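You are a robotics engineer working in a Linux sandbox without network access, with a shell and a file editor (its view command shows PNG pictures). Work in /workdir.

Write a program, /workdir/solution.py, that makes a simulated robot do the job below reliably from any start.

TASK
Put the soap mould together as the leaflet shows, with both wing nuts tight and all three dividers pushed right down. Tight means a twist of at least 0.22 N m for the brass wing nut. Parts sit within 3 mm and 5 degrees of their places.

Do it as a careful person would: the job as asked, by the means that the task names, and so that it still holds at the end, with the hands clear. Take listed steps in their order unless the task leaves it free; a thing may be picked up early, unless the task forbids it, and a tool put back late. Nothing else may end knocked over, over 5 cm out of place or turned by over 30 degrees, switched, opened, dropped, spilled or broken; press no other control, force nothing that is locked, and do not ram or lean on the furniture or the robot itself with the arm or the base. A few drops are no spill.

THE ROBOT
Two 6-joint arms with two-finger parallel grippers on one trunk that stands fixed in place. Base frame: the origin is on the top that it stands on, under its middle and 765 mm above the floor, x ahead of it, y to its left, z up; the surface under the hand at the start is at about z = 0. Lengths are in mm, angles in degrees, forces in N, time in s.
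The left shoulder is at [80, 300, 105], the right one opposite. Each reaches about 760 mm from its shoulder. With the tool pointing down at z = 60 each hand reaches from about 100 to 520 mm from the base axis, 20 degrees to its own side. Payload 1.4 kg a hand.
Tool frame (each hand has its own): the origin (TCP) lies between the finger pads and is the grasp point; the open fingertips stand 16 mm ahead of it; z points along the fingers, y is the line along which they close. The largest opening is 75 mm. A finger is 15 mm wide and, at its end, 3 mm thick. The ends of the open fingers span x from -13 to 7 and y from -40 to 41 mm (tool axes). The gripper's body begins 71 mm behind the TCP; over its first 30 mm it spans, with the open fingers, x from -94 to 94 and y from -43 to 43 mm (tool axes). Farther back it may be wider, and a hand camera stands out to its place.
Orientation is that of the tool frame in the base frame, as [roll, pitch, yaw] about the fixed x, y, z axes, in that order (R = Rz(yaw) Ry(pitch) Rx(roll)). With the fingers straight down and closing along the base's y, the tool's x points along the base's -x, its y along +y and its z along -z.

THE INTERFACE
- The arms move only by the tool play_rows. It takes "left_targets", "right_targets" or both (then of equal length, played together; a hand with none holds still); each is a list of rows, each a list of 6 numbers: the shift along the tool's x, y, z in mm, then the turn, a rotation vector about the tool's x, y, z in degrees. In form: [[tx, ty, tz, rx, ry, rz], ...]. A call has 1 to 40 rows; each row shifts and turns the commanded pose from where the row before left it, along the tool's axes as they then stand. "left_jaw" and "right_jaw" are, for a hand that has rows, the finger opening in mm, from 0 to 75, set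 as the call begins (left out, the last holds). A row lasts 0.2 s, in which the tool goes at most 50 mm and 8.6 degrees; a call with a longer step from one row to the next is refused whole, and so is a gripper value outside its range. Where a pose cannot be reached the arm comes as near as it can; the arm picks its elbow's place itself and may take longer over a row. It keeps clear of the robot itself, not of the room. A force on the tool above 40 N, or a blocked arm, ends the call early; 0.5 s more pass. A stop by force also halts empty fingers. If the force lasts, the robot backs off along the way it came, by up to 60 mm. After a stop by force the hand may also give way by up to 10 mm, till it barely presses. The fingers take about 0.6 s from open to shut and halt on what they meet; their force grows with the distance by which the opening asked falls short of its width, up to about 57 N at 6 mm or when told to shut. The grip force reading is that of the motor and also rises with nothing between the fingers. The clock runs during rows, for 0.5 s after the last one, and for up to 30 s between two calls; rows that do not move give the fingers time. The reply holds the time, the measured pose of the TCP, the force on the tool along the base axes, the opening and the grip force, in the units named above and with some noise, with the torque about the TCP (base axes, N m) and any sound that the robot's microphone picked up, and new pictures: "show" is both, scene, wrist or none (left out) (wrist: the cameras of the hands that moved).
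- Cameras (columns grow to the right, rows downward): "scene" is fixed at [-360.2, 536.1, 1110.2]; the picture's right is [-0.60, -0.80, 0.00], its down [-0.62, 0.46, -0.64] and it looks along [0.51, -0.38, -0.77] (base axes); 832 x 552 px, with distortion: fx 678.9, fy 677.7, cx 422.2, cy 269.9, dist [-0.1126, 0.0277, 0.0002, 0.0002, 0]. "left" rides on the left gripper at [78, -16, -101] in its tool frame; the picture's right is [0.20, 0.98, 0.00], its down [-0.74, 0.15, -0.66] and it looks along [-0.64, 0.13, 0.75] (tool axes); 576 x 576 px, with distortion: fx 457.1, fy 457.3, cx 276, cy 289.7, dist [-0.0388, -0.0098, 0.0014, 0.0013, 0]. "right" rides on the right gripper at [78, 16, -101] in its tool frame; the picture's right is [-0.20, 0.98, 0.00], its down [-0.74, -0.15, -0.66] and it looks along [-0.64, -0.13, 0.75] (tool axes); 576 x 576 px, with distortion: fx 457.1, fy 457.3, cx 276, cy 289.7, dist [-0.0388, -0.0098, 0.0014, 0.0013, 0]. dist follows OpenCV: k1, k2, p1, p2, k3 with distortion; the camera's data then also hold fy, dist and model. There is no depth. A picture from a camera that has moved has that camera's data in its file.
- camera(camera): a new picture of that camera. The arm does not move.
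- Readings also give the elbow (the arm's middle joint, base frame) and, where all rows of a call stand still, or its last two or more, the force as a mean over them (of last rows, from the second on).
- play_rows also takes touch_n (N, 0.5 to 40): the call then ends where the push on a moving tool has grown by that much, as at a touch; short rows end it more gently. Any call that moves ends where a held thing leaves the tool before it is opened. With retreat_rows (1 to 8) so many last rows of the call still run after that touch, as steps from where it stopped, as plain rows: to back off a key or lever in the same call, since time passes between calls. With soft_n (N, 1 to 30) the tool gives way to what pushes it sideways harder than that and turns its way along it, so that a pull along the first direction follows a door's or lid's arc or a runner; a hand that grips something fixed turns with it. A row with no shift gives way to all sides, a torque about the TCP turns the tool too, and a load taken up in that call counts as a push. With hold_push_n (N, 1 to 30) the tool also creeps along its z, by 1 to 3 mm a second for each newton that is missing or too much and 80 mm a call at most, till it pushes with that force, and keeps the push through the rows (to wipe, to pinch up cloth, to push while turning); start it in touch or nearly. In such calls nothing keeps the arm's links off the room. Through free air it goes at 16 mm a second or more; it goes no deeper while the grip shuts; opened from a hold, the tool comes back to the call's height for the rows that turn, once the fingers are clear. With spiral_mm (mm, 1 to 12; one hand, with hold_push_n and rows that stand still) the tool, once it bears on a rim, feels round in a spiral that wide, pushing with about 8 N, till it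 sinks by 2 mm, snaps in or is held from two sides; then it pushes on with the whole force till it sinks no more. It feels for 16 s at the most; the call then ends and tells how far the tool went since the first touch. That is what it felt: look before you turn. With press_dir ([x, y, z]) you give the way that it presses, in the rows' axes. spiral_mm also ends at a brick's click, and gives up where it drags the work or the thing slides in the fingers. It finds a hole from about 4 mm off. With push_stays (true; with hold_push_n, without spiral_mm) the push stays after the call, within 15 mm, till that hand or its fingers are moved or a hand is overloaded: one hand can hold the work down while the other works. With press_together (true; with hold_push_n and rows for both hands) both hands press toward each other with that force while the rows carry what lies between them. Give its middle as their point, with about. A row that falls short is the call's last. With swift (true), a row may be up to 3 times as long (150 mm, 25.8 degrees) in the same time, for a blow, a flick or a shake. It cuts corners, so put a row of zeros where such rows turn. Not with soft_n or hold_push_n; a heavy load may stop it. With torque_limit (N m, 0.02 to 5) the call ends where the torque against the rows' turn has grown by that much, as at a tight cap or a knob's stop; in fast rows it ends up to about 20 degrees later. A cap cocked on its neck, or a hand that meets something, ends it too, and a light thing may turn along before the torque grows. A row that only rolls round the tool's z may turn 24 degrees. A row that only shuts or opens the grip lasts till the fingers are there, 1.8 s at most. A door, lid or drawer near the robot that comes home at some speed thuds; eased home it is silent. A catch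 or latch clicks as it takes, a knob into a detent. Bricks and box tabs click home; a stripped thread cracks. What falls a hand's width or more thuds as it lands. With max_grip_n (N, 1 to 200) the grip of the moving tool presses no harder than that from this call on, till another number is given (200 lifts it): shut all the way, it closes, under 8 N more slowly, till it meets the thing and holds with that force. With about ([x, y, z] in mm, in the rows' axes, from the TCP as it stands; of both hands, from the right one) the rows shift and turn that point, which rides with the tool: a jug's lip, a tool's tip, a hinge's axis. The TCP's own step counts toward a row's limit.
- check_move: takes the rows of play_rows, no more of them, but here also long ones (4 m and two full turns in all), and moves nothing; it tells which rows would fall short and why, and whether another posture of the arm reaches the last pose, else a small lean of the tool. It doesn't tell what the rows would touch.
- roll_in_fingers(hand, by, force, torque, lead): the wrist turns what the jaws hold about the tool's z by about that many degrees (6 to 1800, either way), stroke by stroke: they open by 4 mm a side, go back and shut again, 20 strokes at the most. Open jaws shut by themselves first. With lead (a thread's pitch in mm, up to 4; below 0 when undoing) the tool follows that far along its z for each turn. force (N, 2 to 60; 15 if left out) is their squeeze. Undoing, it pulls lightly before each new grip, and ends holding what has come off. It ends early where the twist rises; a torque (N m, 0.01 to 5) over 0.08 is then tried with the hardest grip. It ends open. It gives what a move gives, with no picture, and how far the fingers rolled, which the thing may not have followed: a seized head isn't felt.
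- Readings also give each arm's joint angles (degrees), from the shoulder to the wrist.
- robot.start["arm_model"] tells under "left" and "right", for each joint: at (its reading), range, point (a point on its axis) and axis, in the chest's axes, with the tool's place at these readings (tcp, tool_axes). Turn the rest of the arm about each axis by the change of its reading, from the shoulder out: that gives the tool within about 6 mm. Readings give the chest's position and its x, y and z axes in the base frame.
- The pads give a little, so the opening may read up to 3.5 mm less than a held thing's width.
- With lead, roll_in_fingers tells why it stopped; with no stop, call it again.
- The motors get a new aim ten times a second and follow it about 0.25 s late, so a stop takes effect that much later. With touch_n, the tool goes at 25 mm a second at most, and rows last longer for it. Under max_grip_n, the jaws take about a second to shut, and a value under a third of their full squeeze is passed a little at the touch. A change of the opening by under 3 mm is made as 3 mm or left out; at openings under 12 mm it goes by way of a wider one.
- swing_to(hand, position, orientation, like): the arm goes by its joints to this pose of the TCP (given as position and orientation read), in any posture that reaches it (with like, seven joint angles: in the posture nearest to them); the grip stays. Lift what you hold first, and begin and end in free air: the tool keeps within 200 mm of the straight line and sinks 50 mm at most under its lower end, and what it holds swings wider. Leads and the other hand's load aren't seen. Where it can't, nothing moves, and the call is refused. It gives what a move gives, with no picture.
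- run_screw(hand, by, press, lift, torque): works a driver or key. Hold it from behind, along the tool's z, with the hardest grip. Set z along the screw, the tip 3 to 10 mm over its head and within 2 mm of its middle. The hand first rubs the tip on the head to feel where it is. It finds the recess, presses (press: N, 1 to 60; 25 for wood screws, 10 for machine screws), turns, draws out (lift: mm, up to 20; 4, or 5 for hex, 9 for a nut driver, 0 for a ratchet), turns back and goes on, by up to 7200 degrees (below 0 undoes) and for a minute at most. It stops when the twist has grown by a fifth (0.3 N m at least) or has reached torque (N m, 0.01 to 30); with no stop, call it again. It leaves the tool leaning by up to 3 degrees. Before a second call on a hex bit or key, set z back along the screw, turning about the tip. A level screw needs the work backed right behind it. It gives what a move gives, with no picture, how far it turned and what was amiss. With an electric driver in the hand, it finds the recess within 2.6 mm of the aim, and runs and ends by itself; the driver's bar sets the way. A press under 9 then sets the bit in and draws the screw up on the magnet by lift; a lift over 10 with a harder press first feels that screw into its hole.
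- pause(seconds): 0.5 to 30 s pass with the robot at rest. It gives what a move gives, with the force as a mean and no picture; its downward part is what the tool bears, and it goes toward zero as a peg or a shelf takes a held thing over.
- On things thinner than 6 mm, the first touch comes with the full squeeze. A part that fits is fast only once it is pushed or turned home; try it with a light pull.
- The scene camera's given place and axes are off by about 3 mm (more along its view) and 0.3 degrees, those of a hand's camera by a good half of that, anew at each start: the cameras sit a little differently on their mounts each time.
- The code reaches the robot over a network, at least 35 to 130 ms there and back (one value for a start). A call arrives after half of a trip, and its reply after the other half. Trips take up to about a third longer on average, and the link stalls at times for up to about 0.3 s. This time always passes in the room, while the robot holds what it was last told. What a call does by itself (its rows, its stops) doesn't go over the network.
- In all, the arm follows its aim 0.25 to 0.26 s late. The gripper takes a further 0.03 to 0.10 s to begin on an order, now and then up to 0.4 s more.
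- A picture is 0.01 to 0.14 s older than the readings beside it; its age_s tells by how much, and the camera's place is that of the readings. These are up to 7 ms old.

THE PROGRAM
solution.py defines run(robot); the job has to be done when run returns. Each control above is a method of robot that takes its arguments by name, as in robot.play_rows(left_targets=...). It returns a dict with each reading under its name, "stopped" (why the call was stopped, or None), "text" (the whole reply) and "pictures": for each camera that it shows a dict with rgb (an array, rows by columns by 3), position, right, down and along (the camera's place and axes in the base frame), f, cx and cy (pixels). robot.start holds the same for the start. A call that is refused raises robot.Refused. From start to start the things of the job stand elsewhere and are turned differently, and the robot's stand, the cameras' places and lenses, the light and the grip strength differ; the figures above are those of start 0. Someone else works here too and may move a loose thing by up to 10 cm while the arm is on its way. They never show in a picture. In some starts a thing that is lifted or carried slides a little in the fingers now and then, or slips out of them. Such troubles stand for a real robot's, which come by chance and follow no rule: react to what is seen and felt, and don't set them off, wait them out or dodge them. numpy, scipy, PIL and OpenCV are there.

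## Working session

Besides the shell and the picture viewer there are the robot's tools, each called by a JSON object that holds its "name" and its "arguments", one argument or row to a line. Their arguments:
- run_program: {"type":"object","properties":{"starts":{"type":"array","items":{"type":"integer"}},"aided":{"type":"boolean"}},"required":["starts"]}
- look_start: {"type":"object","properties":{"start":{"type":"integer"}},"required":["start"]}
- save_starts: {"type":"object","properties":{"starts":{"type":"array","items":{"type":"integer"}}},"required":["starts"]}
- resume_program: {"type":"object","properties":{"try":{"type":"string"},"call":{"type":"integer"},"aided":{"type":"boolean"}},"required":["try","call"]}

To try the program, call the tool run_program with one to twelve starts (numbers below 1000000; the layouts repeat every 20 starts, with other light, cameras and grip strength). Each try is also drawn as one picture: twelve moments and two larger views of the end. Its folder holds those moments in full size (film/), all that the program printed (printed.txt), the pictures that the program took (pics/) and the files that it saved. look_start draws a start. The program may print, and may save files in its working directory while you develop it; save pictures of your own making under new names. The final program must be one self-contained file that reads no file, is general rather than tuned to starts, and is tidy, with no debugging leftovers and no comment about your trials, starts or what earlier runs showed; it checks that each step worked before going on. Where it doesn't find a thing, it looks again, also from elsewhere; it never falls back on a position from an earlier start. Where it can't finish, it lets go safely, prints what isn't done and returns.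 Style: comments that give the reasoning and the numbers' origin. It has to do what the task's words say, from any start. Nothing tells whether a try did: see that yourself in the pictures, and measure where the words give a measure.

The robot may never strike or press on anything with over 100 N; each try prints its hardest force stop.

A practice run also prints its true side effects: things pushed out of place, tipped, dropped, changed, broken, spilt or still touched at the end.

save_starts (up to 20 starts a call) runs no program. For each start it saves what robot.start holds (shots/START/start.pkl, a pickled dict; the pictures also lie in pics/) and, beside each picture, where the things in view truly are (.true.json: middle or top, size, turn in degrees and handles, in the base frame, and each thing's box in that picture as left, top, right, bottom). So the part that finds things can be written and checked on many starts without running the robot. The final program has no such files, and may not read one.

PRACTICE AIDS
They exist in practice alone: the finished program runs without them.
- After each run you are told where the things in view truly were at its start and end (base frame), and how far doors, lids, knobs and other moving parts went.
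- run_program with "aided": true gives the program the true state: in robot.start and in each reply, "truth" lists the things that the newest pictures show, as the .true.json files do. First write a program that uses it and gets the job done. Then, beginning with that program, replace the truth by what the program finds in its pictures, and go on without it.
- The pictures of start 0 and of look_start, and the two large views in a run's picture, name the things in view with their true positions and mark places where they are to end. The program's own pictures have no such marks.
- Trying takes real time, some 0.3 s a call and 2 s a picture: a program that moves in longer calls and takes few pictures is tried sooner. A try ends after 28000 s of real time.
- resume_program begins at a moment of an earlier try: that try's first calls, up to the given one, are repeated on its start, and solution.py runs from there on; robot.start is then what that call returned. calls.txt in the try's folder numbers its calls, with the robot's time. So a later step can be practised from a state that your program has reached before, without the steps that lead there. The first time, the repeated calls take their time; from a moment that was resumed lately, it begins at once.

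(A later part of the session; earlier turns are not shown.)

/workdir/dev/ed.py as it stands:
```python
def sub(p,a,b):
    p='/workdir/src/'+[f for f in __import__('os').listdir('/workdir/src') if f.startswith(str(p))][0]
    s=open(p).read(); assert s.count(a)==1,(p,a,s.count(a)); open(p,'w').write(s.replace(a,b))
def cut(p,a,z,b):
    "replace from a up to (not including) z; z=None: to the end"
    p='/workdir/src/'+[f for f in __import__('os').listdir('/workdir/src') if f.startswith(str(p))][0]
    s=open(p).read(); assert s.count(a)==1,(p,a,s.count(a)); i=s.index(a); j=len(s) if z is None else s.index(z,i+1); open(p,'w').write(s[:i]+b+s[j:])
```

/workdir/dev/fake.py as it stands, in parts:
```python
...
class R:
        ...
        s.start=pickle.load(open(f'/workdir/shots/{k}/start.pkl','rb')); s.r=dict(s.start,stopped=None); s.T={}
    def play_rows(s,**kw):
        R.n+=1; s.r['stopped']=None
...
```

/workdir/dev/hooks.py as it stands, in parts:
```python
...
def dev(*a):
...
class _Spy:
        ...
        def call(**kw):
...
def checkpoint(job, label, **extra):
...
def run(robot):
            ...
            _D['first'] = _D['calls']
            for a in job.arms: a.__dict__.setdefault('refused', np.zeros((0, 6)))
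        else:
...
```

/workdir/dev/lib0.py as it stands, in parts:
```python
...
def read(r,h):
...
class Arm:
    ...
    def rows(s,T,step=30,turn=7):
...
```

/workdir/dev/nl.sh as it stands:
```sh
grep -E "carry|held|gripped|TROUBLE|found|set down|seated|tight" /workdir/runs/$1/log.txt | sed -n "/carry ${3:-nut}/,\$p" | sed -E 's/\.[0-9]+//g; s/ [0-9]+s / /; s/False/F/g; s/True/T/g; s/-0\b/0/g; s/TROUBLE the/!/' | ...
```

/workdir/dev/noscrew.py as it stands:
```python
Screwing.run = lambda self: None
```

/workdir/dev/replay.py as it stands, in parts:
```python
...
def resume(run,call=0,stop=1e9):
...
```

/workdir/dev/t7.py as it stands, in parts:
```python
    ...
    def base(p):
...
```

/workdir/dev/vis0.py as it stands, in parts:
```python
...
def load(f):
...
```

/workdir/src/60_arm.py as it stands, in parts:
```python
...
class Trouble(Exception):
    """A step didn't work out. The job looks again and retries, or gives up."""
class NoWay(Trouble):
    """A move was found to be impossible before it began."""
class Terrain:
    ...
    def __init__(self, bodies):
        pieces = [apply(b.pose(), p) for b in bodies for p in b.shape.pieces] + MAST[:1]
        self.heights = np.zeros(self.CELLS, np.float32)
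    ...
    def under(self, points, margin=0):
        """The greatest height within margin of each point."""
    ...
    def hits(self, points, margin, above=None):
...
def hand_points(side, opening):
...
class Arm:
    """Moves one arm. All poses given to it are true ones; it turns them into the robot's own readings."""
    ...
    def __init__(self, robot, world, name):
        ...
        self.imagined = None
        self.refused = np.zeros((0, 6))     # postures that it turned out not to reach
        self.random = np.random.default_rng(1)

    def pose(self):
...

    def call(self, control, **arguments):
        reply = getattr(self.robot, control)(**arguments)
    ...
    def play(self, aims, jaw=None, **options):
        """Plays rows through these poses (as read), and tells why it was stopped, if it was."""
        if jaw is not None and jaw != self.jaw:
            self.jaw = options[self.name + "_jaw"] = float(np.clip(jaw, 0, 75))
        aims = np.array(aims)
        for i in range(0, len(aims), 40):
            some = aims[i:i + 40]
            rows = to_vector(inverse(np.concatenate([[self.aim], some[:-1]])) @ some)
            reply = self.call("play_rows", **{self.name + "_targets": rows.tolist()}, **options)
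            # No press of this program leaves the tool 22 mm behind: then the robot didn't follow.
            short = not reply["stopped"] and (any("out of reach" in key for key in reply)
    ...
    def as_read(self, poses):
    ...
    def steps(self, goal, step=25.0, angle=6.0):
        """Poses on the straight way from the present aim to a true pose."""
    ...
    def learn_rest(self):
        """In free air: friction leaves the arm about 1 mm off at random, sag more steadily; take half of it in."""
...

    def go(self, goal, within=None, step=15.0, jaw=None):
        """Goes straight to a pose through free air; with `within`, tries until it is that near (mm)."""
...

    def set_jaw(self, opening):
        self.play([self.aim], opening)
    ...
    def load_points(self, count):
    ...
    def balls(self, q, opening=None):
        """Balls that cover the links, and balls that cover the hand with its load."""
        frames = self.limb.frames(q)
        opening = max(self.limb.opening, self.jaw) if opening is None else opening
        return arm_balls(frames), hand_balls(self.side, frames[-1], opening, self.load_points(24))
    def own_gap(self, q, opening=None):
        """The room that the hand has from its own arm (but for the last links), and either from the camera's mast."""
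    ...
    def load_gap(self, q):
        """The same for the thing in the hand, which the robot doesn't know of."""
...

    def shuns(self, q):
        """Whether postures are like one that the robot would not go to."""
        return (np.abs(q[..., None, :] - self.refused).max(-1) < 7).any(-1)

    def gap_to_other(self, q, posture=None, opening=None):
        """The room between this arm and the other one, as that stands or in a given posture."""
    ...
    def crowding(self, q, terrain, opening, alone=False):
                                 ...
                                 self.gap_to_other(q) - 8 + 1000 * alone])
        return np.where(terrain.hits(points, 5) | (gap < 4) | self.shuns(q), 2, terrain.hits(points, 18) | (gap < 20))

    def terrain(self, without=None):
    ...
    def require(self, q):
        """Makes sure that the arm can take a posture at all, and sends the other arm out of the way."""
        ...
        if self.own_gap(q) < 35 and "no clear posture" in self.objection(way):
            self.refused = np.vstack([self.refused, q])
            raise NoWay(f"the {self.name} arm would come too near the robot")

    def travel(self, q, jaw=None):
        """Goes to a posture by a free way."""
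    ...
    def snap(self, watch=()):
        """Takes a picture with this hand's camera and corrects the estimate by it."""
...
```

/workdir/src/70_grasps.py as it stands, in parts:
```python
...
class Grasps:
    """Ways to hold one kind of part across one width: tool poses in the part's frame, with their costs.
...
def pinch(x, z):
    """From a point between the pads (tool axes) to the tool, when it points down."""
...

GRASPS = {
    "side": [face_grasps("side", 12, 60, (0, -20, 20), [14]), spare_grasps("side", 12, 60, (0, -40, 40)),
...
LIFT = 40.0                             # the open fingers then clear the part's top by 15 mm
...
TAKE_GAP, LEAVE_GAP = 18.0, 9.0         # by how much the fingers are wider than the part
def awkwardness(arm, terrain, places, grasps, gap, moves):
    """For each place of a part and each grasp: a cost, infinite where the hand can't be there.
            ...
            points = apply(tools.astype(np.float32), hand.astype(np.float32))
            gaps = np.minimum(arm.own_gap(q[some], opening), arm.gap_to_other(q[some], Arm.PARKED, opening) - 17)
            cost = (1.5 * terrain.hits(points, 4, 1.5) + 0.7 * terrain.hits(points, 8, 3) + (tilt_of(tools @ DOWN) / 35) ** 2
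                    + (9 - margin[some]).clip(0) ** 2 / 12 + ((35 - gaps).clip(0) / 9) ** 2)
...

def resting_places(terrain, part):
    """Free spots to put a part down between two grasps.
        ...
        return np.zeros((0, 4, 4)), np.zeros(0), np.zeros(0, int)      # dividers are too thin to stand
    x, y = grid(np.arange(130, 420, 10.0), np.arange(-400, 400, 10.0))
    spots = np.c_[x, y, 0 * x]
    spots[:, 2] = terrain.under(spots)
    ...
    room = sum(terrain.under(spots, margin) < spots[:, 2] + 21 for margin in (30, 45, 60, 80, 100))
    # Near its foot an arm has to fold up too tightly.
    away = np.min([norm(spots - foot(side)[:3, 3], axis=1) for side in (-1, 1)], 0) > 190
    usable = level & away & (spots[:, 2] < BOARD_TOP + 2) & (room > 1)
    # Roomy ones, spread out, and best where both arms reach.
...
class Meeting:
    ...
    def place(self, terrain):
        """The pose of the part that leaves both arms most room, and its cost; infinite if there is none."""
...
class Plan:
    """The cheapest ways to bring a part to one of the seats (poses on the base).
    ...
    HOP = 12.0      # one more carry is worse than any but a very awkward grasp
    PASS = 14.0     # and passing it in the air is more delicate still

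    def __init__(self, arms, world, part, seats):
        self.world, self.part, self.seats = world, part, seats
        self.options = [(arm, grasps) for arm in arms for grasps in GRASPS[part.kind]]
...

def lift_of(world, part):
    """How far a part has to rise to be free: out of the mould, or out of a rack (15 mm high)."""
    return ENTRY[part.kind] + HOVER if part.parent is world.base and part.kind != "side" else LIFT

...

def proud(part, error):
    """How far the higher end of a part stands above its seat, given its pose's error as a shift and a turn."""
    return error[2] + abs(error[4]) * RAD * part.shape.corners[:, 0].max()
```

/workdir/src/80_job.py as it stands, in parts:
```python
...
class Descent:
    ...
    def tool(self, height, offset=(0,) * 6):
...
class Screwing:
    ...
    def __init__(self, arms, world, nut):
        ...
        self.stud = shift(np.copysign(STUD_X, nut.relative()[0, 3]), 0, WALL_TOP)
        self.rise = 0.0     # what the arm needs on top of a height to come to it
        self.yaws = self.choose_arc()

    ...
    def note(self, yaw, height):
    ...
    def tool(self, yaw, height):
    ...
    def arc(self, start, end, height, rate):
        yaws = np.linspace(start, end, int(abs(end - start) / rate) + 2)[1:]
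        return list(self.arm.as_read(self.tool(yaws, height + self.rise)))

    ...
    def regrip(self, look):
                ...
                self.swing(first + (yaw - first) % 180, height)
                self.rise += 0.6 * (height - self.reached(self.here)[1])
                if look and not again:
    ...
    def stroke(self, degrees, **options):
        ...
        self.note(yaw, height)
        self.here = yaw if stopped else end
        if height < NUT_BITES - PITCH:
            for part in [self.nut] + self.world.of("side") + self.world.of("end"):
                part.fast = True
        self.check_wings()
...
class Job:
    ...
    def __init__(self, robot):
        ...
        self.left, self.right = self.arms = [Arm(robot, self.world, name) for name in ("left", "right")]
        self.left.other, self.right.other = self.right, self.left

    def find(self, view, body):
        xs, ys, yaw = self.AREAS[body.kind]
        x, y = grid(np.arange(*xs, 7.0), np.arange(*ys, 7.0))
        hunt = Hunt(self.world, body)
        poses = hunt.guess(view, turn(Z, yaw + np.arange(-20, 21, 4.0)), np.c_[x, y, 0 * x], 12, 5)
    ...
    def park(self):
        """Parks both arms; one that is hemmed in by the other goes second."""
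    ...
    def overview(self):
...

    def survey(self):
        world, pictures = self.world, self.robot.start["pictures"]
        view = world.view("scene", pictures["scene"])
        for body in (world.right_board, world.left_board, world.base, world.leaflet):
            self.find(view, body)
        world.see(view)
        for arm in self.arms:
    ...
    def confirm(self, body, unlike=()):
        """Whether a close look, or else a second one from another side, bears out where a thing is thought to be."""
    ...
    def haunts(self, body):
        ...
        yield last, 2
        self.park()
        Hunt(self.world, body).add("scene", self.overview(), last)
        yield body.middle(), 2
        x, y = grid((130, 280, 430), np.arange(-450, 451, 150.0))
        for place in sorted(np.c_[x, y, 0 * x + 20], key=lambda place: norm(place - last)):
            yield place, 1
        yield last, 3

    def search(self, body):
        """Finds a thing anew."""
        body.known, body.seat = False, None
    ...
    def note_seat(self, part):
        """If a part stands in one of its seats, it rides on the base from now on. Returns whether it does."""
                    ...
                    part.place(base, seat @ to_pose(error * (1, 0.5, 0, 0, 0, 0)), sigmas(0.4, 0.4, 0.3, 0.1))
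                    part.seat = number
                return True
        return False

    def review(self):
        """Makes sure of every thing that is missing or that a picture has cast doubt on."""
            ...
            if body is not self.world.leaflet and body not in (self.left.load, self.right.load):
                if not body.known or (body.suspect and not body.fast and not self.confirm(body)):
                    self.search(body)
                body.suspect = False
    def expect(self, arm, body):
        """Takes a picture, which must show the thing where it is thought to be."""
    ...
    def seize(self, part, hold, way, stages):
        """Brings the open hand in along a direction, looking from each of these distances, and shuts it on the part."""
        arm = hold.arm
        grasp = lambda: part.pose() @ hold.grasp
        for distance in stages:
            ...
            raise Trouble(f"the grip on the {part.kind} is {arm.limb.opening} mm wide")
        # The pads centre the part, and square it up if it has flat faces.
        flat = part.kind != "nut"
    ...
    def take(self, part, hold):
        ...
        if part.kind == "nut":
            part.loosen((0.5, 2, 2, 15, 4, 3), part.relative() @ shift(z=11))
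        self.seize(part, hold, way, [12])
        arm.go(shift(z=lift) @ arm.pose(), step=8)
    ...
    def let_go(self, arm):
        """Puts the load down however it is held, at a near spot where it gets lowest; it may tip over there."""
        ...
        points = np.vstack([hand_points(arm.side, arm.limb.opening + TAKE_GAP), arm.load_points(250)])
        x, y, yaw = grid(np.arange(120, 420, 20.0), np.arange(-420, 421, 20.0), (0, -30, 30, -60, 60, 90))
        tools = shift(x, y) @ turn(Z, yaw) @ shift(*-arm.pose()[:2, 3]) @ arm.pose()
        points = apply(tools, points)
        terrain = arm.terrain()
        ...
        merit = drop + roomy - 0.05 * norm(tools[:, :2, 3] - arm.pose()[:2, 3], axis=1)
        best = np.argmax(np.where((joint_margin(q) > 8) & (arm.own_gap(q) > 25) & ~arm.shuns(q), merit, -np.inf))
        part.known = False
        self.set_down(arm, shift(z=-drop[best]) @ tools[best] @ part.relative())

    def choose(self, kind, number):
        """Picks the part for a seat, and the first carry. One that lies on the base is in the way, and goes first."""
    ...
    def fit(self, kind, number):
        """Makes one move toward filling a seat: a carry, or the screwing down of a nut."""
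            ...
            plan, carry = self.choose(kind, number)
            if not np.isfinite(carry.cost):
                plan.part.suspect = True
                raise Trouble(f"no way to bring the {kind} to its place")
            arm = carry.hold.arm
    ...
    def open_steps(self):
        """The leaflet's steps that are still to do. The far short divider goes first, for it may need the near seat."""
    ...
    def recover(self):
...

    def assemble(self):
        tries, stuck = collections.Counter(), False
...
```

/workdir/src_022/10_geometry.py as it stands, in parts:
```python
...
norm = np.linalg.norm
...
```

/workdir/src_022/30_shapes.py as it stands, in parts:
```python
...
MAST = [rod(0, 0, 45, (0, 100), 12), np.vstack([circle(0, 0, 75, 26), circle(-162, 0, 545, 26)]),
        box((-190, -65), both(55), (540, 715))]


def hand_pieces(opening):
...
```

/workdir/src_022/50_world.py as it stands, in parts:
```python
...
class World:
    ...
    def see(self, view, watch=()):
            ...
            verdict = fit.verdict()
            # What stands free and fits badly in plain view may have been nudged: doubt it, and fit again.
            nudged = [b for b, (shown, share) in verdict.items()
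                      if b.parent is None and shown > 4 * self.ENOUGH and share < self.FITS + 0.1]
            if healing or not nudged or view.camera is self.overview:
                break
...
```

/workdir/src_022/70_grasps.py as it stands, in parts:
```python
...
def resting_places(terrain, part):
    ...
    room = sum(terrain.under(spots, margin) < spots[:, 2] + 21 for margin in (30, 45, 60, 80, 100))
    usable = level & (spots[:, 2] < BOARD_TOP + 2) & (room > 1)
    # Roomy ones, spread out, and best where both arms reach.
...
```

```bash
cd /workdir && awk '$1>=274 && $1<=289' runs/022_start9/log.txt | grep stroke | cut -c1-120; python3 dev/calls.py 022_start9 278 285 | cut -c1-130; ls runs/022_start9/o018* runs/022_start8/o019*; python3 dev/mont.py v/a.png 0.6 4 $(ls runs/022_start9/o018* | tail -2) $(ls runs/022_start8/o019* | tail -2)
```

```text
274 408s   stroke 179.70 1.02 2.30 44.40 [2.3 3.2 1.9] 0.07
278 420s   stroke 179.26 1.10 1.70 44.40 [1.1 4.5 2.2] 0.08
281 432s   stroke 179.20 -1.01 1.08 44.70 [0.1 4.3 1.5] 0.10
285 440s   stroke 15.52 0.40 1.34 44.70 [1.9 4.4 3.4] -0.10
286 441s   stroke 17.47 6.21 1.28 44.70 [-5.1 -5.7 -7.3] 0.42
287 442s   stroke -0.25 6.22 1.28 44.70 [-5.3 -5.5 -7.2] 0.42
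288 443s   stroke -0.46 6.23 1.28 44.70 [-2.1 0.3 -4.8] 0.42
278 r 25 {'torque_limit': 0.33} 419.6 [256.2, -15.4, 105.7] [ 47.  13.  95.  71.  88. 100.] 44.4 [-0.1, 3.3, 2.0] 0.08  []
279 r 17 {'swift': True, 'right_jaw': 66.0} 423.9 [255.1, -21.2, 104.7] [ 61.  17.  89.  73.  89. -66.] 66.4 [2.5, 4.7, 2.1] -0.01
280 r 1 {'right_jaw': 0.0} 425.4 [253.6, -22.3, 104.1] [ 61.  17.  89.  73.  89. -66.] 44.7 [0.2, -1.5, -0.1] -0.01  []
281 r 25 {'torque_limit': 0.33} 431.8 [256.9, -14.3, 103.6] [ 47.  13.  95.  71.  88. 100.] 44.7 [-0.4, 4.0, 0.8] 0.1  []
282 r 17 {'swift': True, 'right_jaw': 66.0} 435.9 [254.5, -21.1, 103.9] [ 61.  18.  89.  73.  89. -67.] 65.8 [3.1, 5.2, 1.4] -0.07
283 camera {'camera': 'right'} []
284 r 1 {'right_jaw': 0.0} 438.1 [254.4, -21.3, 104.4] [ 61.  17.  89.  73.  89. -67.] 44.7 [2.5, 4.0, 3.6] -0.04  []
285 r 25 {'torque_limit': 0.33} 439.5 [254.6, -22.3, 104.2] [ 60.  20.  86.  74.  89. -52.] 44.7 [1.9, 4.4, 3.4] -0.1 stopped in r
runs/022_start8/o0190_left.jpg
runs/022_start8/o0191_right.jpg
runs/022_start8/o0196_right.jpg
runs/022_start8/o0198_right.jpg
runs/022_start9/o0182_right.jpg
runs/022_start9/o0184_right.jpg
```

View /workdir/v/a.png

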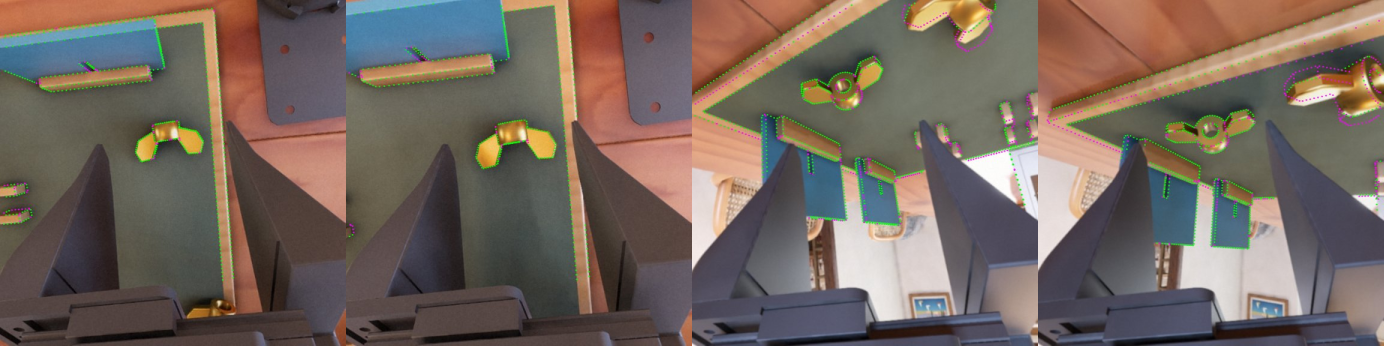

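```bash
cd /workdir && mv src src_new && cp -r src_022 src && cat > /tmp/r.py <<'EOF'
exec(open('/workdir/dev/replay.py').read())
for run,a0,n in (('022_start9',176,185),('022_start8',191,199)):
    job,_=resume(run,a0,n)
    try: job.run()
    except Done: pass
    a=job.right; t=a.terrain(); H=hand_points(a.side,63); P=apply(a.pose(),H); g=P[:,2]-t.under(P,3)
    print(run,'tilt',tilt_of(a.pose()@DOWN))
    for sel in (H[:,2]>0,(H[:,2]<0)&(H[:,0]<20),H[:,0]>20):
        i=np.flatnonzero(sel)[np.argmin(g[sel])]; print('  ',H[i],P[i],'%.1f'%g[i])
    c,r=arm_balls(a.limb.frames(a.limb.joints.q)); print('  links',(c[:,2]-r-t.under(c,45))[-5:],(c[:,2]-r-t.under(c,25))[-5:],c[-1])
EOF
python3 /tmp/r.py; rm -r src; mv src_new src
```

```text
022_start9 tilt 34.64902647259523
   [ -9. -35.  15.] [ 198.25 -192.42   15.8 ] 7.4
   [-26.  -38.6  -4. ] [ 202.01 -167.61   21.56] 13.1
   [ 65.  -6. -88.] [ 181.08 -195.79  144.72] 126.1
  links [122.19  95.35  88.35  76.28 -21.85] [178.21  95.35  88.35  76.28  -7.29] [199.2   -9.47 114.92]
022_start8 tilt 35.5136055520247
   [ 7.  34.5 16. ] [ 234.88 -218.7     5.96] -2.4
   [ 4.4 38.6 -4. ] [ 228.49 -208.86   22.87] 14.5
   [105.  38. -88.] [ 104.55 -168.42   36.26] 36.3
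  links [243.44 199.03 192.03 119.19 136.42] [243.44 224.87 217.87 125.82 136.42] [ 230.33 -159.83  208.25]
```

```bash
cd /workdir && cat > /tmp/r.py <<'EOF'
import pickle,glob,numpy as np
np.set_printoptions(precision=1,suppress=True,linewidth=200)
for f in sorted(glob.glob('/workdir/runs/022*/replies.pkl')):
    R=[r for r in pickle.load(open(f,'rb')) if r[1]=='play_rows']
    for a,b in zip(R,R[1:]):
        if a[3]['stopped'] and 'torque' in a[3]['stopped']:
            h='left' if 'left_targets' in a[2] else 'right'
            print(f[14:24],a[0],'row1',np.array(b[2][h+'_targets'][0]),'moved',np.subtract(b[3][h+'_position'],a[3][h+'_position']),'F',a[3][h+'_force'][2],b[3][h+'_force'][2])
EOF
python3 /tmp/r.py; grep stroke runs/022_start9/log.txt | head -12 | cut -c1-80
```

```text
022_start1 279 row1 [ 2.3 -0.4 -0.3  0.1  0.6  8. ] moved [-0.8  0.4 -0.2] F -0.2 3.0
022_start4 342 row1 [-1.7  0.5 -3.   0.1 -0.2  6.9] moved [0.  0.6 0.7] F 3.8 -8.1
022_start4 535 row1 [-1.5 -0.1  0.8  0.2 -0.2  6.9] moved [-0.5 -1.1 -1.3] F 2.7 0.4
022_start7 279 row1 [ 1.5  0.4  4.5 -0.1  0.4  6.9] moved [ 1.6 -1.3 -1.3] F 0.4 11.9
022_start8 336 row1 [-0.6 -1.9  4.9 -0.6  0.2  6.9] moved [ 2.1 -1.8 -1.6] F 0.6 9.7
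022_start9 285 row1 [-3.7  1.5 -7.9  0.2 -0.5  6.9] moved [-5.5  3.5  6. ] F 3.4 -7.2
239 292s   stroke 49.29 6.49 7.13 44.40 [2.3 1.8 6.0] 0.08
243 304s   stroke 180.08 5.03 6.67 44.70 [2.2 3.0 0.7] 0.05
246 316s   stroke 180.09 4.09 6.05 44.40 [2.4 3.3 1.5] 0.06
250 327s   stroke 180.11 3.38 5.84 44.40 [3.3 4.1 1.7] 0.06
253 339s   stroke 180.00 3.49 5.22 44.70 [3.3 4.2 1.8] 0.04
257 350s   stroke 179.02 2.65 4.91 44.40 [1.8 2.0 0.7] 0.03
260 362s   stroke 181.00 2.51 4.28 44.40 [3.2 3.9 3.5] 0.06
264 374s   stroke 179.65 1.10 3.87 44.40 [3.2 3.8 1.0] 0.05
267 385s   stroke 180.30 1.43 3.25 44.40 [3.2 4.5 1.4] 0.06
271 397s   stroke 180.10 1.11 2.92 44.70 [3.8 5.4 2.0] 0.11
274 408s   stroke 179.70 1.02 2.30 44.40 [2.3 3.2 1.9] 0.07
278 420s   stroke 179.26 1.10 1.70 44.40 [1.1 4.5 2.2] 0.08
```

```bash
cd /workdir && python3 - <<'EOF'
exec(open('dev/ed.py').read())
sub(30,'''        box((-190, -65), both(55), (540, 715))]
''','''        box((-190, -65), both(55), (540, 715))]
FOOT_PLATES = [box(both(36, 60), both(104, 300 * side), (0, 20)) for side in (-1, 1)]
''')
sub(60,'+ MAST[:1]','+ MAST[:1] + FOOT_PLATES')
sub(60,'''        self.refused = np.zeros((0, 6))     # postures that it turned out not to reach
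''','''        self.refused = np.zeros((0, 6))     # postures that it lately didn't get to
        self.barred = np.zeros((0, 6))      # postures that the robot never allows
''')
sub(60,"q[..., None, :] - self.refused)","q[..., None, :] - np.vstack([self.refused, self.barred]))")
sub(60,'''            self.refused = np.vstack([self.refused, q])
            raise NoWay(f"the {self.name} arm would come''','''            self.barred = np.vstack([self.barred, q])
            raise NoWay(f"the {self.name} arm would come''')
cut(60,'    def go(self','    def set_jaw','''    def go(self, goal, within=None, step=15.0):
        """Goes straight to a pose; with `within`, it tries until it is that near (mm) or rests on something."""
        before = self.limb.force[2]
        for _ in range(4 if within else 1):
            self.move(self.steps(goal, step))
            # Friction alone changes the reading by up to 6 N.
            if self.limb.force[2] > max(before, 0) + 8:
                break
            self.learn_rest()
            distance, turned = apart(goal, self.pose())
            if within is None or (distance < within and turned < within / 2):
                break

''')
sub(60,'''    def shuns(self, q):''','''    def link_gap(self, q, terrain):
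        """The room under the links; the wrist's motor comes lowest."""
        centres, radii = arm_balls(self.limb.frames(q))
        return np.min([(centres[..., 6:, 2] - share * radii[6:] - terrain.under(centres[..., 6:, :], reach)).min(-1)
                       for share, reach in ((1, 22), (0.7, 45))], 0)

    def shuns(self, q):''')
cut(60,'''        frames = self.limb.frames(q)
        points = apply(frames[-1], np.vstack([hand_points''','''        return np.where(terrain.hits(points, 5)''','''        points = apply(self.limb.frames(q)[-1], np.vstack([hand_points(self.side, opening), self.load_points(250)]))
        gap = np.minimum.reduce([4 + 0.7 * self.own_gap(q, opening), self.load_gap(q), self.link_gap(q, terrain),
                                 self.gap_to_other(q) - 8 + 1000 * alone])
''')
sub(70,'''            gaps = np.minimum(arm.own_gap(q[some], opening), arm.gap_to_other(q[some], Arm.PARKED, opening) - 17)
''','''            gaps = np.minimum.reduce([arm.own_gap(q[some], opening), arm.link_gap(q[some], terrain) + 8,
                                      arm.gap_to_other(q[some], Arm.PARKED, opening) - 17])
''')
# pushing
sub(70,'''GRASPS = {''','''def pushing_hands():
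    """The nearly shut hand as a pusher, in all turns, with its lowest point at height 0."""
    yaw, lean, roll = grid(np.arange(0, 360, 45.0), (10, 28, 42), np.arange(0, 360, 45.0))
    hands = turn(Z, yaw) @ turn(Y, lean) @ turn(Z, roll) @ pinch(0, FINGER_TIP)
    return Grasps(10.0, shift(z=-apply(hands, hand_points(1, 10))[..., 2].min(1)) @ hands, 0 * yaw)


PUSHERS = pushing_hands()
GRASPS = {''')
sub(70,'''

def lift_of(world, part):''','''
    def push(self, random):
        """A push that brings a loose part to where more grasps reach it: the arm, the tool's first pose and its way.

        The arm is None if there is no such push.
        """
        part, terrain = self.part, self.terrain
        points = apply(part.pose(), np.vstack([part.shape.points, part.shape.skin]))
        heading, length = grid(np.arange(0, 360, 15.0), (25.0, 50.0, 90.0))
        frames = shift(*part.middle()[:2]) @ turn(Z, heading)
        local = apply(inverse(frames), points)
        # The fingertips begin 16 mm behind the part, on a line through its middle so that it hardly turns.
        begin = np.where(np.abs(local[..., 1]) < 7, local[..., 0], 0).min(1) - 16
        stations = [frames @ shift(begin + share * (length + 12)) for share in (0, 0.33, 0.67, 1)]
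        ground = np.max([terrain.under(T[:, :3, 3], 10) for T in stations], 0)
        stations = [shift(z=ground + 1.5) @ T for T in stations]
        moves = [shift(*(share * length * frames[:, :3, 0].T)) for share in (0.33, 0.67, 1)]
        free = points[points[:, 2] > terrain.under(points) - 3]
        blocked = (ground > points[:, 2].min() + 9) | np.any([terrain.hits(apply(T, free), 0, -4.0) for T in moves], 0)
        ends = shift(z=np.clip(self.world.sinking(part), 0, 3)) @ moves[-1] @ part.pose()
        choice = sum(np.exp(-(awkwardness(arm, terrain, ends, g, TAKE_GAP, []) + g.costs) / 5).sum(1) for arm, g in self.options)
        # A little chance keeps a push that did no good from being repeated.
        costs = np.where(blocked, np.inf, length / 40 - 2 * np.log(choice + 0.01) + random.normal(0, 0.5, len(length)))
        best = (np.inf, None, None, None)
        for arm in self.arms:
            totals = costs[:, None] + awkwardness(arm, arm.terrain(), stations[0], PUSHERS, 0, [shift(z=LIFT) @ stations[0]])
            totals += sum(awkwardness(arm, terrain, T, PUSHERS, 0, [shift(z=LIFT) @ T]) for T in stations[1:]) / 3
            i, j = np.unravel_index(np.argmin(totals), totals.shape)
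            if totals[i, j] < best[0]:
                best = totals[i, j], arm, stations[0][i] @ PUSHERS.poses[j], (stations[-1] - stations[0])[i, :3, 3]
        return best[1:]


def lift_of(world, part):''')
sub(70,'self.world, self.part, self.seats = world, part, seats','self.arms, self.world, self.part, self.seats = arms, world, part, seats')
sub(70,'''[kind]



def proud''','''[kind]


def proud''')
# screwing offset
sub(80,"        self.rise = 0.0     # what the arm needs on top of a height to come to it\n","        self.offset = np.zeros(3)       # what the arm needs on top of a position to come to it\n")
sub(80,"self.arm.as_read(self.tool(yaws, height + self.rise))","self.arm.as_read(shift(*self.offset) @ self.tool(yaws, height))")
sub(80,"self.rise += 0.6 *","self.offset[2] += 0.6 *")
sub(80,'''        self.here = yaw if stopped else end
''','''        self.here = yaw if stopped else end
        if stopped:
            self.offset = (arm.pose() - self.tool(yaw, height - 1))[:3, 3]      # a stop resets the command
''')
EOF
sed -n '/^class Body/,/^class Screen/p' src/40_vision.py
```

```text
class Body(Frame):
    def __init__(self, estimate, kind, shape=None):
        super().__init__(estimate)
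        self.kind, self.shape = kind, shape or SHAPES[kind]
        self.known = False      # whether its pose is known well enough to look for its edges
        self.suspect = False    # whether a picture showed its place plainly, and it wasn't there
        self.seat = None        # the number of its place in the mould, once it is there for good
        self.fast = False       # whether a thread holds it on the base

    def middle(self):
        return apply(self.pose(), self.shape.middle[None])[0]

    def doubt(self):
        """In mm: how well its place is known if all else were known exactly."""
        spread, own = self.estimate.spread, np.zeros(Estimate.SIZE, bool)
        own[self.slots] = True
        link = spread[own][:, ~own]
        left = spread[own][:, own] - link @ np.linalg.solve(spread[~own][:, ~own] + 1e-6 * np.eye((~own).sum()), link.T)
        return np.sqrt(np.diag(left)[:3].max().clip(0))


class Screen:
```

```bash
cd /workdir && python3 - <<'EOF'
exec(open('dev/ed.py').read())
sub(50,'''            # What stands free and fits badly in plain view may have been nudged: doubt it, and fit again.
            nudged = [b for b, (shown, share) in verdict.items()
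                      if b.parent is None and shown''','''            # What stands free and fits badly in plain view may have been nudged: doubt it, and fit again.
            # Not so a nut, which may have rolled or dropped a step as well.
            nudged = [b for b, (shown, share) in verdict.items()
                      if b.parent is None and b.kind != "nut" and shown''')
cut(60,'    def call(self','    def play','')
sub(60,'''        if jaw is not None and jaw != self.jaw:
            self.jaw = options[self.name + "_jaw"] = float(np.clip(jaw, 0, 75))
        aims = np.array(aims)
''','''        if jaw is not None and jaw != self.jaw:
            self.jaw = options[self.name + "_jaw"] = float(np.clip(jaw, 0, 75))
        if apart(self.aim, aims[0])[1] > 8.4:       # a row may turn by 8.6 degrees at most
            aims = [between(self.aim, aims[0], 0.5), *aims]
        aims = np.array(aims)
''')
sub(60,'''            reply = self.call("play_rows", **{self.name + "_targets": rows.tolist()}, **options)
''','''            reply = self.robot.play_rows(**{self.name + "_targets": rows.tolist()}, **options)
            for limb in self.world.limbs.values():
                limb.note(reply)
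''')
sub(70,'''    # Near its foot an arm has to fold up too tightly.
    away = np.min([norm(spots - foot(side)[:3, 3], axis=1) for side in (-1, 1)], 0) > 190
    usable = level & away & (spots''','''    usable = level & (spots''')
sub(70,'''    x, y = grid(np.arange(130, 420, 10.0), np.arange(-400, 400, 10.0))
''','''    x, y = handy_spots(10.0)
''')
sub(70,'''def resting_places(terrain, part):''','''def handy_spots(spacing):
    """x and y of spots in easy reach; near its foot an arm would have to fold up too tightly."""
    x, y = grid(np.arange(130, 420, spacing), np.arange(-400, 401, spacing))
    away = np.min([np.hypot(x - foot(side)[0, 3], y - foot(side)[1, 3]) for side in (-1, 1)], 0) > 200
    return x[away], y[away]


def resting_places(terrain, part):''')
sub(70,'''more delicate still
''','''more delicate still
    PUSH = 42.0     # a push, and then the usual cost of a way with one stop
''')
sub(80,'''        self.left.other, self.right.other = self.right, self.left

    def find(self, view, body):
''','''        self.left.other, self.right.other = self.right, self.left
        self.misses = collections.Counter()     # failed grips on each part since it was last moved

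    def find(self, view, body):
        """Looks for a large thing all over its area of the overview."""
''')
sub(80,'''    def survey(self):
        world, pictures''','''    def survey(self):
        """Finds the large things. Seeing them from several postures also tells where the arms truly are."""
        world, pictures''')
sub(80,'''        for body in (world.right_board, world.left_board, world.base, world.leaflet):
            self.find(view, body)
''','''        large = (world.right_board, world.left_board, world.base, world.leaflet)
        for body in large:
            self.find(view, body)
''')
sub(80,'''        for arm in self.arms:
            arm.park()
            arm.snap()
        world.see(world.view("scene", self.overview()))
''','''        self.park()
        # With the arms out of the way, what they hid shows better.
        view = world.view("scene", self.overview())
        for body in large:
            if body.suspect:
                self.find(view, body)
        for arm in self.arms:
            arm.snap()
        world.see(view)
''')
sub(80,'''                if not body.known or (body.suspect and not body.fast and not self.confirm(body)):
''','''                doubtful = body.suspect and not body.fast
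                if not body.known or (doubtful and (body.kind == "nut" or not self.confirm(body))):
''')
cut(80,'''        arm = hold.arm
        grasp = lambda''','''        # The pads centre''','''        arm, terrain = hold.arm, hold.arm.terrain(without=part)
        for distance in (*stages, 0):
            self.expect(arm, part)
            # The part may prove to lie a little lower or more aslant than the plan took it to.
            points = apply(part.pose() @ hold.grasp, hand_points(arm.side, hold.opening))
            dip = (terrain.under(points) + 1 - points[:, 2]).max().clip(0)
            if dip > 5:
                raise Trouble(f"the {part.kind} has shifted")
            grasp = shift(z=dip) @ part.pose() @ hold.grasp
            arm.go(shift(*(distance * way)) @ grasp, 1.5 if hold.press or not distance else None, step=8 if distance else 4)
        if hold.press:
            arm.move(arm.steps(shift(*(-hold.press * way)) @ grasp, 2))
        off = to_vector(inverse(part.pose() @ hold.grasp) @ arm.pose())
        arm.set_jaw(0)
        dev("gripped", off, arm.limb.opening, "tilt", tilt_of(arm.pose() @ DOWN), "sink", self.world.sinking(part), arm.limb.force[2])  # dev
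        # The pads give, so the opening reads a little under the width.
        if abs(arm.limb.opening + 1.2 - hold.width) > 2.4 + hold.slack:
            self.misses[part] += 1
            part.suspect = True
            raise Trouble(f"the grip on the {part.kind} is {arm.limb.opening} mm wide")
        self.misses[part] = 0
''')
sub(80,'''            part.loosen((0.5, 2, 2, 15, 4, 3), part.relative() @ shift(z=11))
''','''            # Its height is known best from what it rests on; it may have rocked or rolled since it was seen.
            part.place(None, shift(z=np.clip(self.world.sinking(part), -4, 4)) @ part.pose(), sigmas(2, 0.7, 0, 2))
            part.loosen((0, 0, 0, 10, 2, 4), part.pose() @ shift(z=9))
''')
cut(80,'''        x, y, yaw = grid(np.arange(120, 420, 20.0)''','''        points = apply(tools, points)''','''        x, y = handy_spots(20.0)
        spot, yaw = grid(range(len(x)), (0, -30, 30, -60, 60, 90))
        tools = shift(x[spot], y[spot]) @ turn(Z, yaw) @ shift(*-arm.pose()[:2, 3]) @ arm.pose()
''')
sub(80,'''        best = np.argmax(np.where((joint_margin(q) > 8) & (arm.own_gap(q) > 25) & ~arm.shuns(q), merit, -np.inf))
''','''        possible = (joint_margin(q) > 8) & (arm.own_gap(q) > 25) & (arm.link_gap(q, terrain) > 10) & ~arm.shuns(q)
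        best = np.argmax(np.where(possible, merit, -np.inf))
''')
sub(80,'''    def choose(self, kind, number):''','''    def push(self, plan):
        """Pushes a loose part to a better spot with the fingertips. Returns whether there was a way to."""
        part = plan.part
        arm, first, way = plan.push(self.left.random)
        if arm:
            dev("push", part.kind, arm.name, to_vector(first), way)  # dev
            arm.require(arm.limb.solve(first))
            arm.travel(arm.limb.solve(shift(z=LIFT) @ first), PUSHERS.width)
            arm.snap()
            part.known, self.misses[part] = False, 0
            arm.go(first, 2, step=5)
            arm.go(shift(*way) @ first, step=5)
            part.place(None, shift(*(0.8 * way)) @ part.pose(), np.zeros(6))
            arm.go(shift(*way) @ shift(z=LIFT) @ first, step=8)
        return arm is not None

    def choose(self, kind, number):''')
sub(80,'''            if not np.isfinite(carry.cost):
                plan.part.suspect = True
''','''            hopeless = carry.cost > Plan.PUSH or self.misses[plan.part] > 1
            if hopeless and plan.part.parent is None and self.push(plan):
                return
            if not np.isfinite(carry.cost):
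                plan.part.suspect = True
''')
cut(80,'    def assemble(self):',None,'''    def inspect(self):
        """Measures the short dividers once more. They ride on the long one, so if they are down, all three are."""
        for part in self.world.of("short"):
            part.loosen(sigmas(0.5, 2, 1, 0.3))
            if not (self.confirm(part) and self.note_seat(part)):
                self.search(part)

    def assemble(self):
        """Works through the steps. After any trouble it looks again and plans afresh from what it finds."""
        tries, stuck = collections.Counter(), False
        while self.open_steps():
            step = self.open_steps()[0]
            # What was in an arm's way a while ago needn't be any longer.
            if tries[step] % 5 == 0:
                for arm in self.arms:
                    arm.refused = arm.refused[:0]
            tries[step] += 1
            if tries[step] > 25:
                raise Trouble(f"the {step[0]} can't be fitted")
            try:
                if stuck:
                    self.recover()
                stuck = False
                self.review()
                if step in self.open_steps()[:1]:
                    self.fit(*step)
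                if not self.open_steps():
                    self.inspect()
            except Trouble as trouble:
                dev("TROUBLE", trouble)  # dev
                stuck = True
            checkpoint(self, step[0] + "_stuck" * stuck)  # dev

    def finish(self):
        """Leaves the hands empty and clear, and says what isn't done."""
        with contextlib.suppress(Trouble):
            self.recover()
        for arm in self.arms:
            with contextlib.suppress(Trouble):
                if arm.load:
                    self.let_go(arm)
        with contextlib.suppress(Trouble):
            self.park()
        undone = ", ".join(f"{kind} {number + 1}" for kind, number in self.open_steps())
        print(f"Not done: {undone}." if undone else "The mould is together.")

    def run(self):
        try:
            if not self.world.base.known:
                self.survey()
                checkpoint(self, "survey")  # dev
            self.assemble()
        except (Trouble, self.robot.Refused) as trouble:
            print(f"Giving up: {trouble}.")
        self.finish()


def run(robot):
    Job(robot).run()
''')
sub(80,'''                    part.seat = number
                return True''','''                    part.seat = number
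                    self.world.of("long")[0].fast |= part.kind == "short"
                return True''')
sub(40,"# whether a thread holds it on the base","# whether a thread or another part holds it on the base")
EOF
grep -n "\.call(" src/*.py; sed -i "s/for a in job.arms: a.__dict__.setdefault('refused', np.zeros((0, 6)))/for a in job.arms: a.__dict__.setdefault('barred', np.zeros((0, 6)))\n            job.__dict__.setdefault('misses', collections.Counter())/" dev/hooks.py; export OPENBLAS_NUM_THREADS=1; python3 dev/fake.py 4 2>&1 | tail -20; ls runs/024_start5/state_30*
```

```text
252 tight 0.3325 (np.float64(-100.0), np.float64(7.299999999999997))
337 tight 0.3325 (np.float64(-160.62500000000009), np.float64(5.353385416666669))
The mould is together.
4 calls 480 open []  Lsi12 Lsi12 Ren30 Ren30 Rnu45 Rnu12 Lnu45 Llo4 Rsh4 Rsh4 30s
runs/024_start5/state_301_nut.pkl
runs/024_start5/state_304_nut.pkl
runs/024_start5/state_304_nut_stuck.pkl
```

```bash
cd /workdir && tail -2 runs/024_start5/calls.txt | cut -c1-80; python3 dev/build.py dev runs/024_start5/state_304_nut.pkl dev/noscrew.py
```

```text
351 421.9 s play_rows
352 421.9 s camera
2691 lines
```

{"name": "resume_program", "arguments": {
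  "try": "024_start5",
  "call": 304,
  "aided": true
}}

```text
start 5: the program ran to its end; ended at 631 s after 233 calls; force stops 0; side effects: none; picture: runs/025_start5/film.png
truly, at the start (base frame, mm): soap mould base middle [309.0, -4.0, 46.0], turned -98.0 degrees; soap mould side middle [426.0, 327.0, 38.0], turned -9.0 degrees; soap mould end middle [347.0, -230.0, 36.0], turned -98.0 degrees; short soap divider middle [229.0, -354.0, 42.0], turned -8.0 degrees; soap mould side middle [415.0, 258.0, 38.0], turned -9.0 degrees; soap mould end middle [337.0, -300.0, 36.0], turned -98.0 degrees; short soap divider middle [352.0, -372.0, 42.0], turned -8.0 degrees; long soap divider middle [403.0, 189.0, 42.0], turned -9.0 degrees; brass wing nut middle [171.0, -197.0, 17.0], turned -159.0 degrees; brass wing nut middle [195.0, -275.0, 17.0], turned -117.0 degrees; left soap mould parts board middle [415.0, 258.0, 12.0], turned -99.0 degrees; right soap mould parts board middle [299.0, -286.0, 12.0], turned -98.0 degrees; soap mould leaflet middle [606.0, -58.0, 133.0], turned -98.0 degrees
truly, at the end (base frame, mm): soap mould base middle [309.0, -4.0, 46.0], turned -98.0 degrees; soap mould side middle [259.0, 3.0, 46.0], turned -98.0 degrees; soap mould end middle [294.0, -116.0, 48.0], turned -98.0 degrees; short soap divider middle [306.0, -36.0, 54.0], turned 172.0 degrees; soap mould side middle [360.0, -11.0, 46.0], turned -98.0 degrees; soap mould end middle [325.0, 107.0, 48.0], turned 82.0 degrees; short soap divider middle [314.0, 26.0, 54.0], turned -7.0 degrees; long soap divider middle [310.0, -5.0, 54.0], turned -98.0 degrees; brass wing nut middle [326.0, 117.0, 95.0], turned -98.0 degrees; brass wing nut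 middle [292.0, -125.0, 95.0], turned -58.0 degrees; left soap mould parts board middle [415.0, 258.0, 12.0], turned -99.0 degrees; right soap mould parts board middle [299.0, -285.0, 12.0], turned -98.0 degrees; soap mould leaflet middle [606.0, -58.0, 133.0], turned -98.0 degrees
The mould is together.
```

```bash
cd /workdir && sed -i 's/carry|held/push|carry|held/; s#sed -n "/carry ${3:-nut}/#sed -n "/\\(carry\\|push\\) ${3:-nut}/#' dev/nl.sh && bash dev/nl.sh 025_start5 40
```

```text
304 push nut right [163 -233 28 -44 -165 7] [-16 59 0]
332 found nut [135 -165 7] 116
332 carry nut right 26 F [0 11 10 46 -46 80] [297 -8 238 -81 82 127]
333 ! right arm would come too near the robot
333 carry nut right 26 F [0 11 8 54 -54 77] [297 -8 238 -82 77 132]
334 ! right arm would come too near the robot
334 carry nut right 27 F [0 13 10 39 -39 83] [294 -10 237 -51 97 132]
344 gripped [0 0 0 0 0 0] 44 tilt 14 sink 0 4
346 held 22 F T [0 14 13 36 -40 86] [217 -7 166 62 -79 -134]
360 gripped [0 0 0 0 0 0] 16 tilt 62 sink -83 2
363 held 0 T F [-6 0 18 0 155 0] [329 118 83 0 0 -97]
381 seated [0 0 0 0 0 1] 0
384 carry long left 0 T [-4 0 64 0 165 0] [313 -2 19 0 0 -97]
394 gripped [0 0 0 0 0 0] 3 tilt 14 sink 0 0
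396 held 0 T F [-2 0 65 0 165 0] [313 -2 19 0 0 -97]
418 seated [0 1 0 0 0 0] 0
418 carry short right 5 T [-29 0 64 0 150 0] [317 28 20 0 0 -7]
432 gripped [0 1 0 0 0 0] 2 tilt 30 sink 0 0
434 held 0 T F [-29 0 64 0 150 0] [317 28 20 0 0 -7]
469 seated [0 0 0 0 0 1] 2
469 carry short right 6 T [22 0 67 0 -170 0] [309 -33 19 0 0 172]
481 gripped [0 0 0 0 0 0] 3 tilt 9 sink 0 0
483 held 1 T F [21 0 66 0 -170 0] [309 -33 19 0 0 172]
515 seated [0 0 0 0 0 0] 1
```

```bash
cd /workdir && python3 dev/build.py dev && cat > dev/sm.sh <<'EOF'
# sm.sh RUNPREFIX: one line of events per try
for d in $(ls -d /workdir/runs/$1_start* | sort -t_ -k2.6 -n); do echo -n "${d##*_start}: "; python3 - $d <<'PY'
import sys,re
o=[]
for l in open(sys.argv[1]+'/log.txt'):
    w=l.split()
    if len(w)<3: continue
    if w[2]=='carry': o.append(' '+w[4][0].upper()+w[3][:2]+str(round(float(w[5]))))
    elif w[2]=='gripped' and o[-1:] and 'nu' in ''.join(o[-3:]): o.append('w%.0f/%.0f'%(float(w[9]),float(w[11])))
    elif w[2]=='held': o.append('' if w[4]=='True' else '>' if w[5]=='True' else '_')
    elif w[2]=='seated': o.append('.'+(w[-1] if w[-1]!='0' else ''))
    elif w[2]=='tight': o.append('T'+w[3][2:])
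    elif w[2]=='push': o.append(' PUSH@'+w[0])
    elif w[2]=='TROUBLE': o.append(' [%s %s]'%(w[0],' '.join(w[4:10])))
    elif w[2]=='KEY' and 'leant' in l or w[2]=='STOPPED' and 'torque' not in l: o.append(' {%s %s}'%(w[0],l[l.find(':')+1:].strip()[:50]))
    elif w[2]=='MOVED': o.append(' (%s moved %s)'%(w[0],l.split('[')[0].split()[-1]))
    elif 'Traceback' in l: o.append(' CRASH')
    elif w[2]=='END': o.append(' %s %s'%(w[1],w[4]))
print(''.join(o)[:900])
PY
done
EOF
```

```text
2689 lines
```

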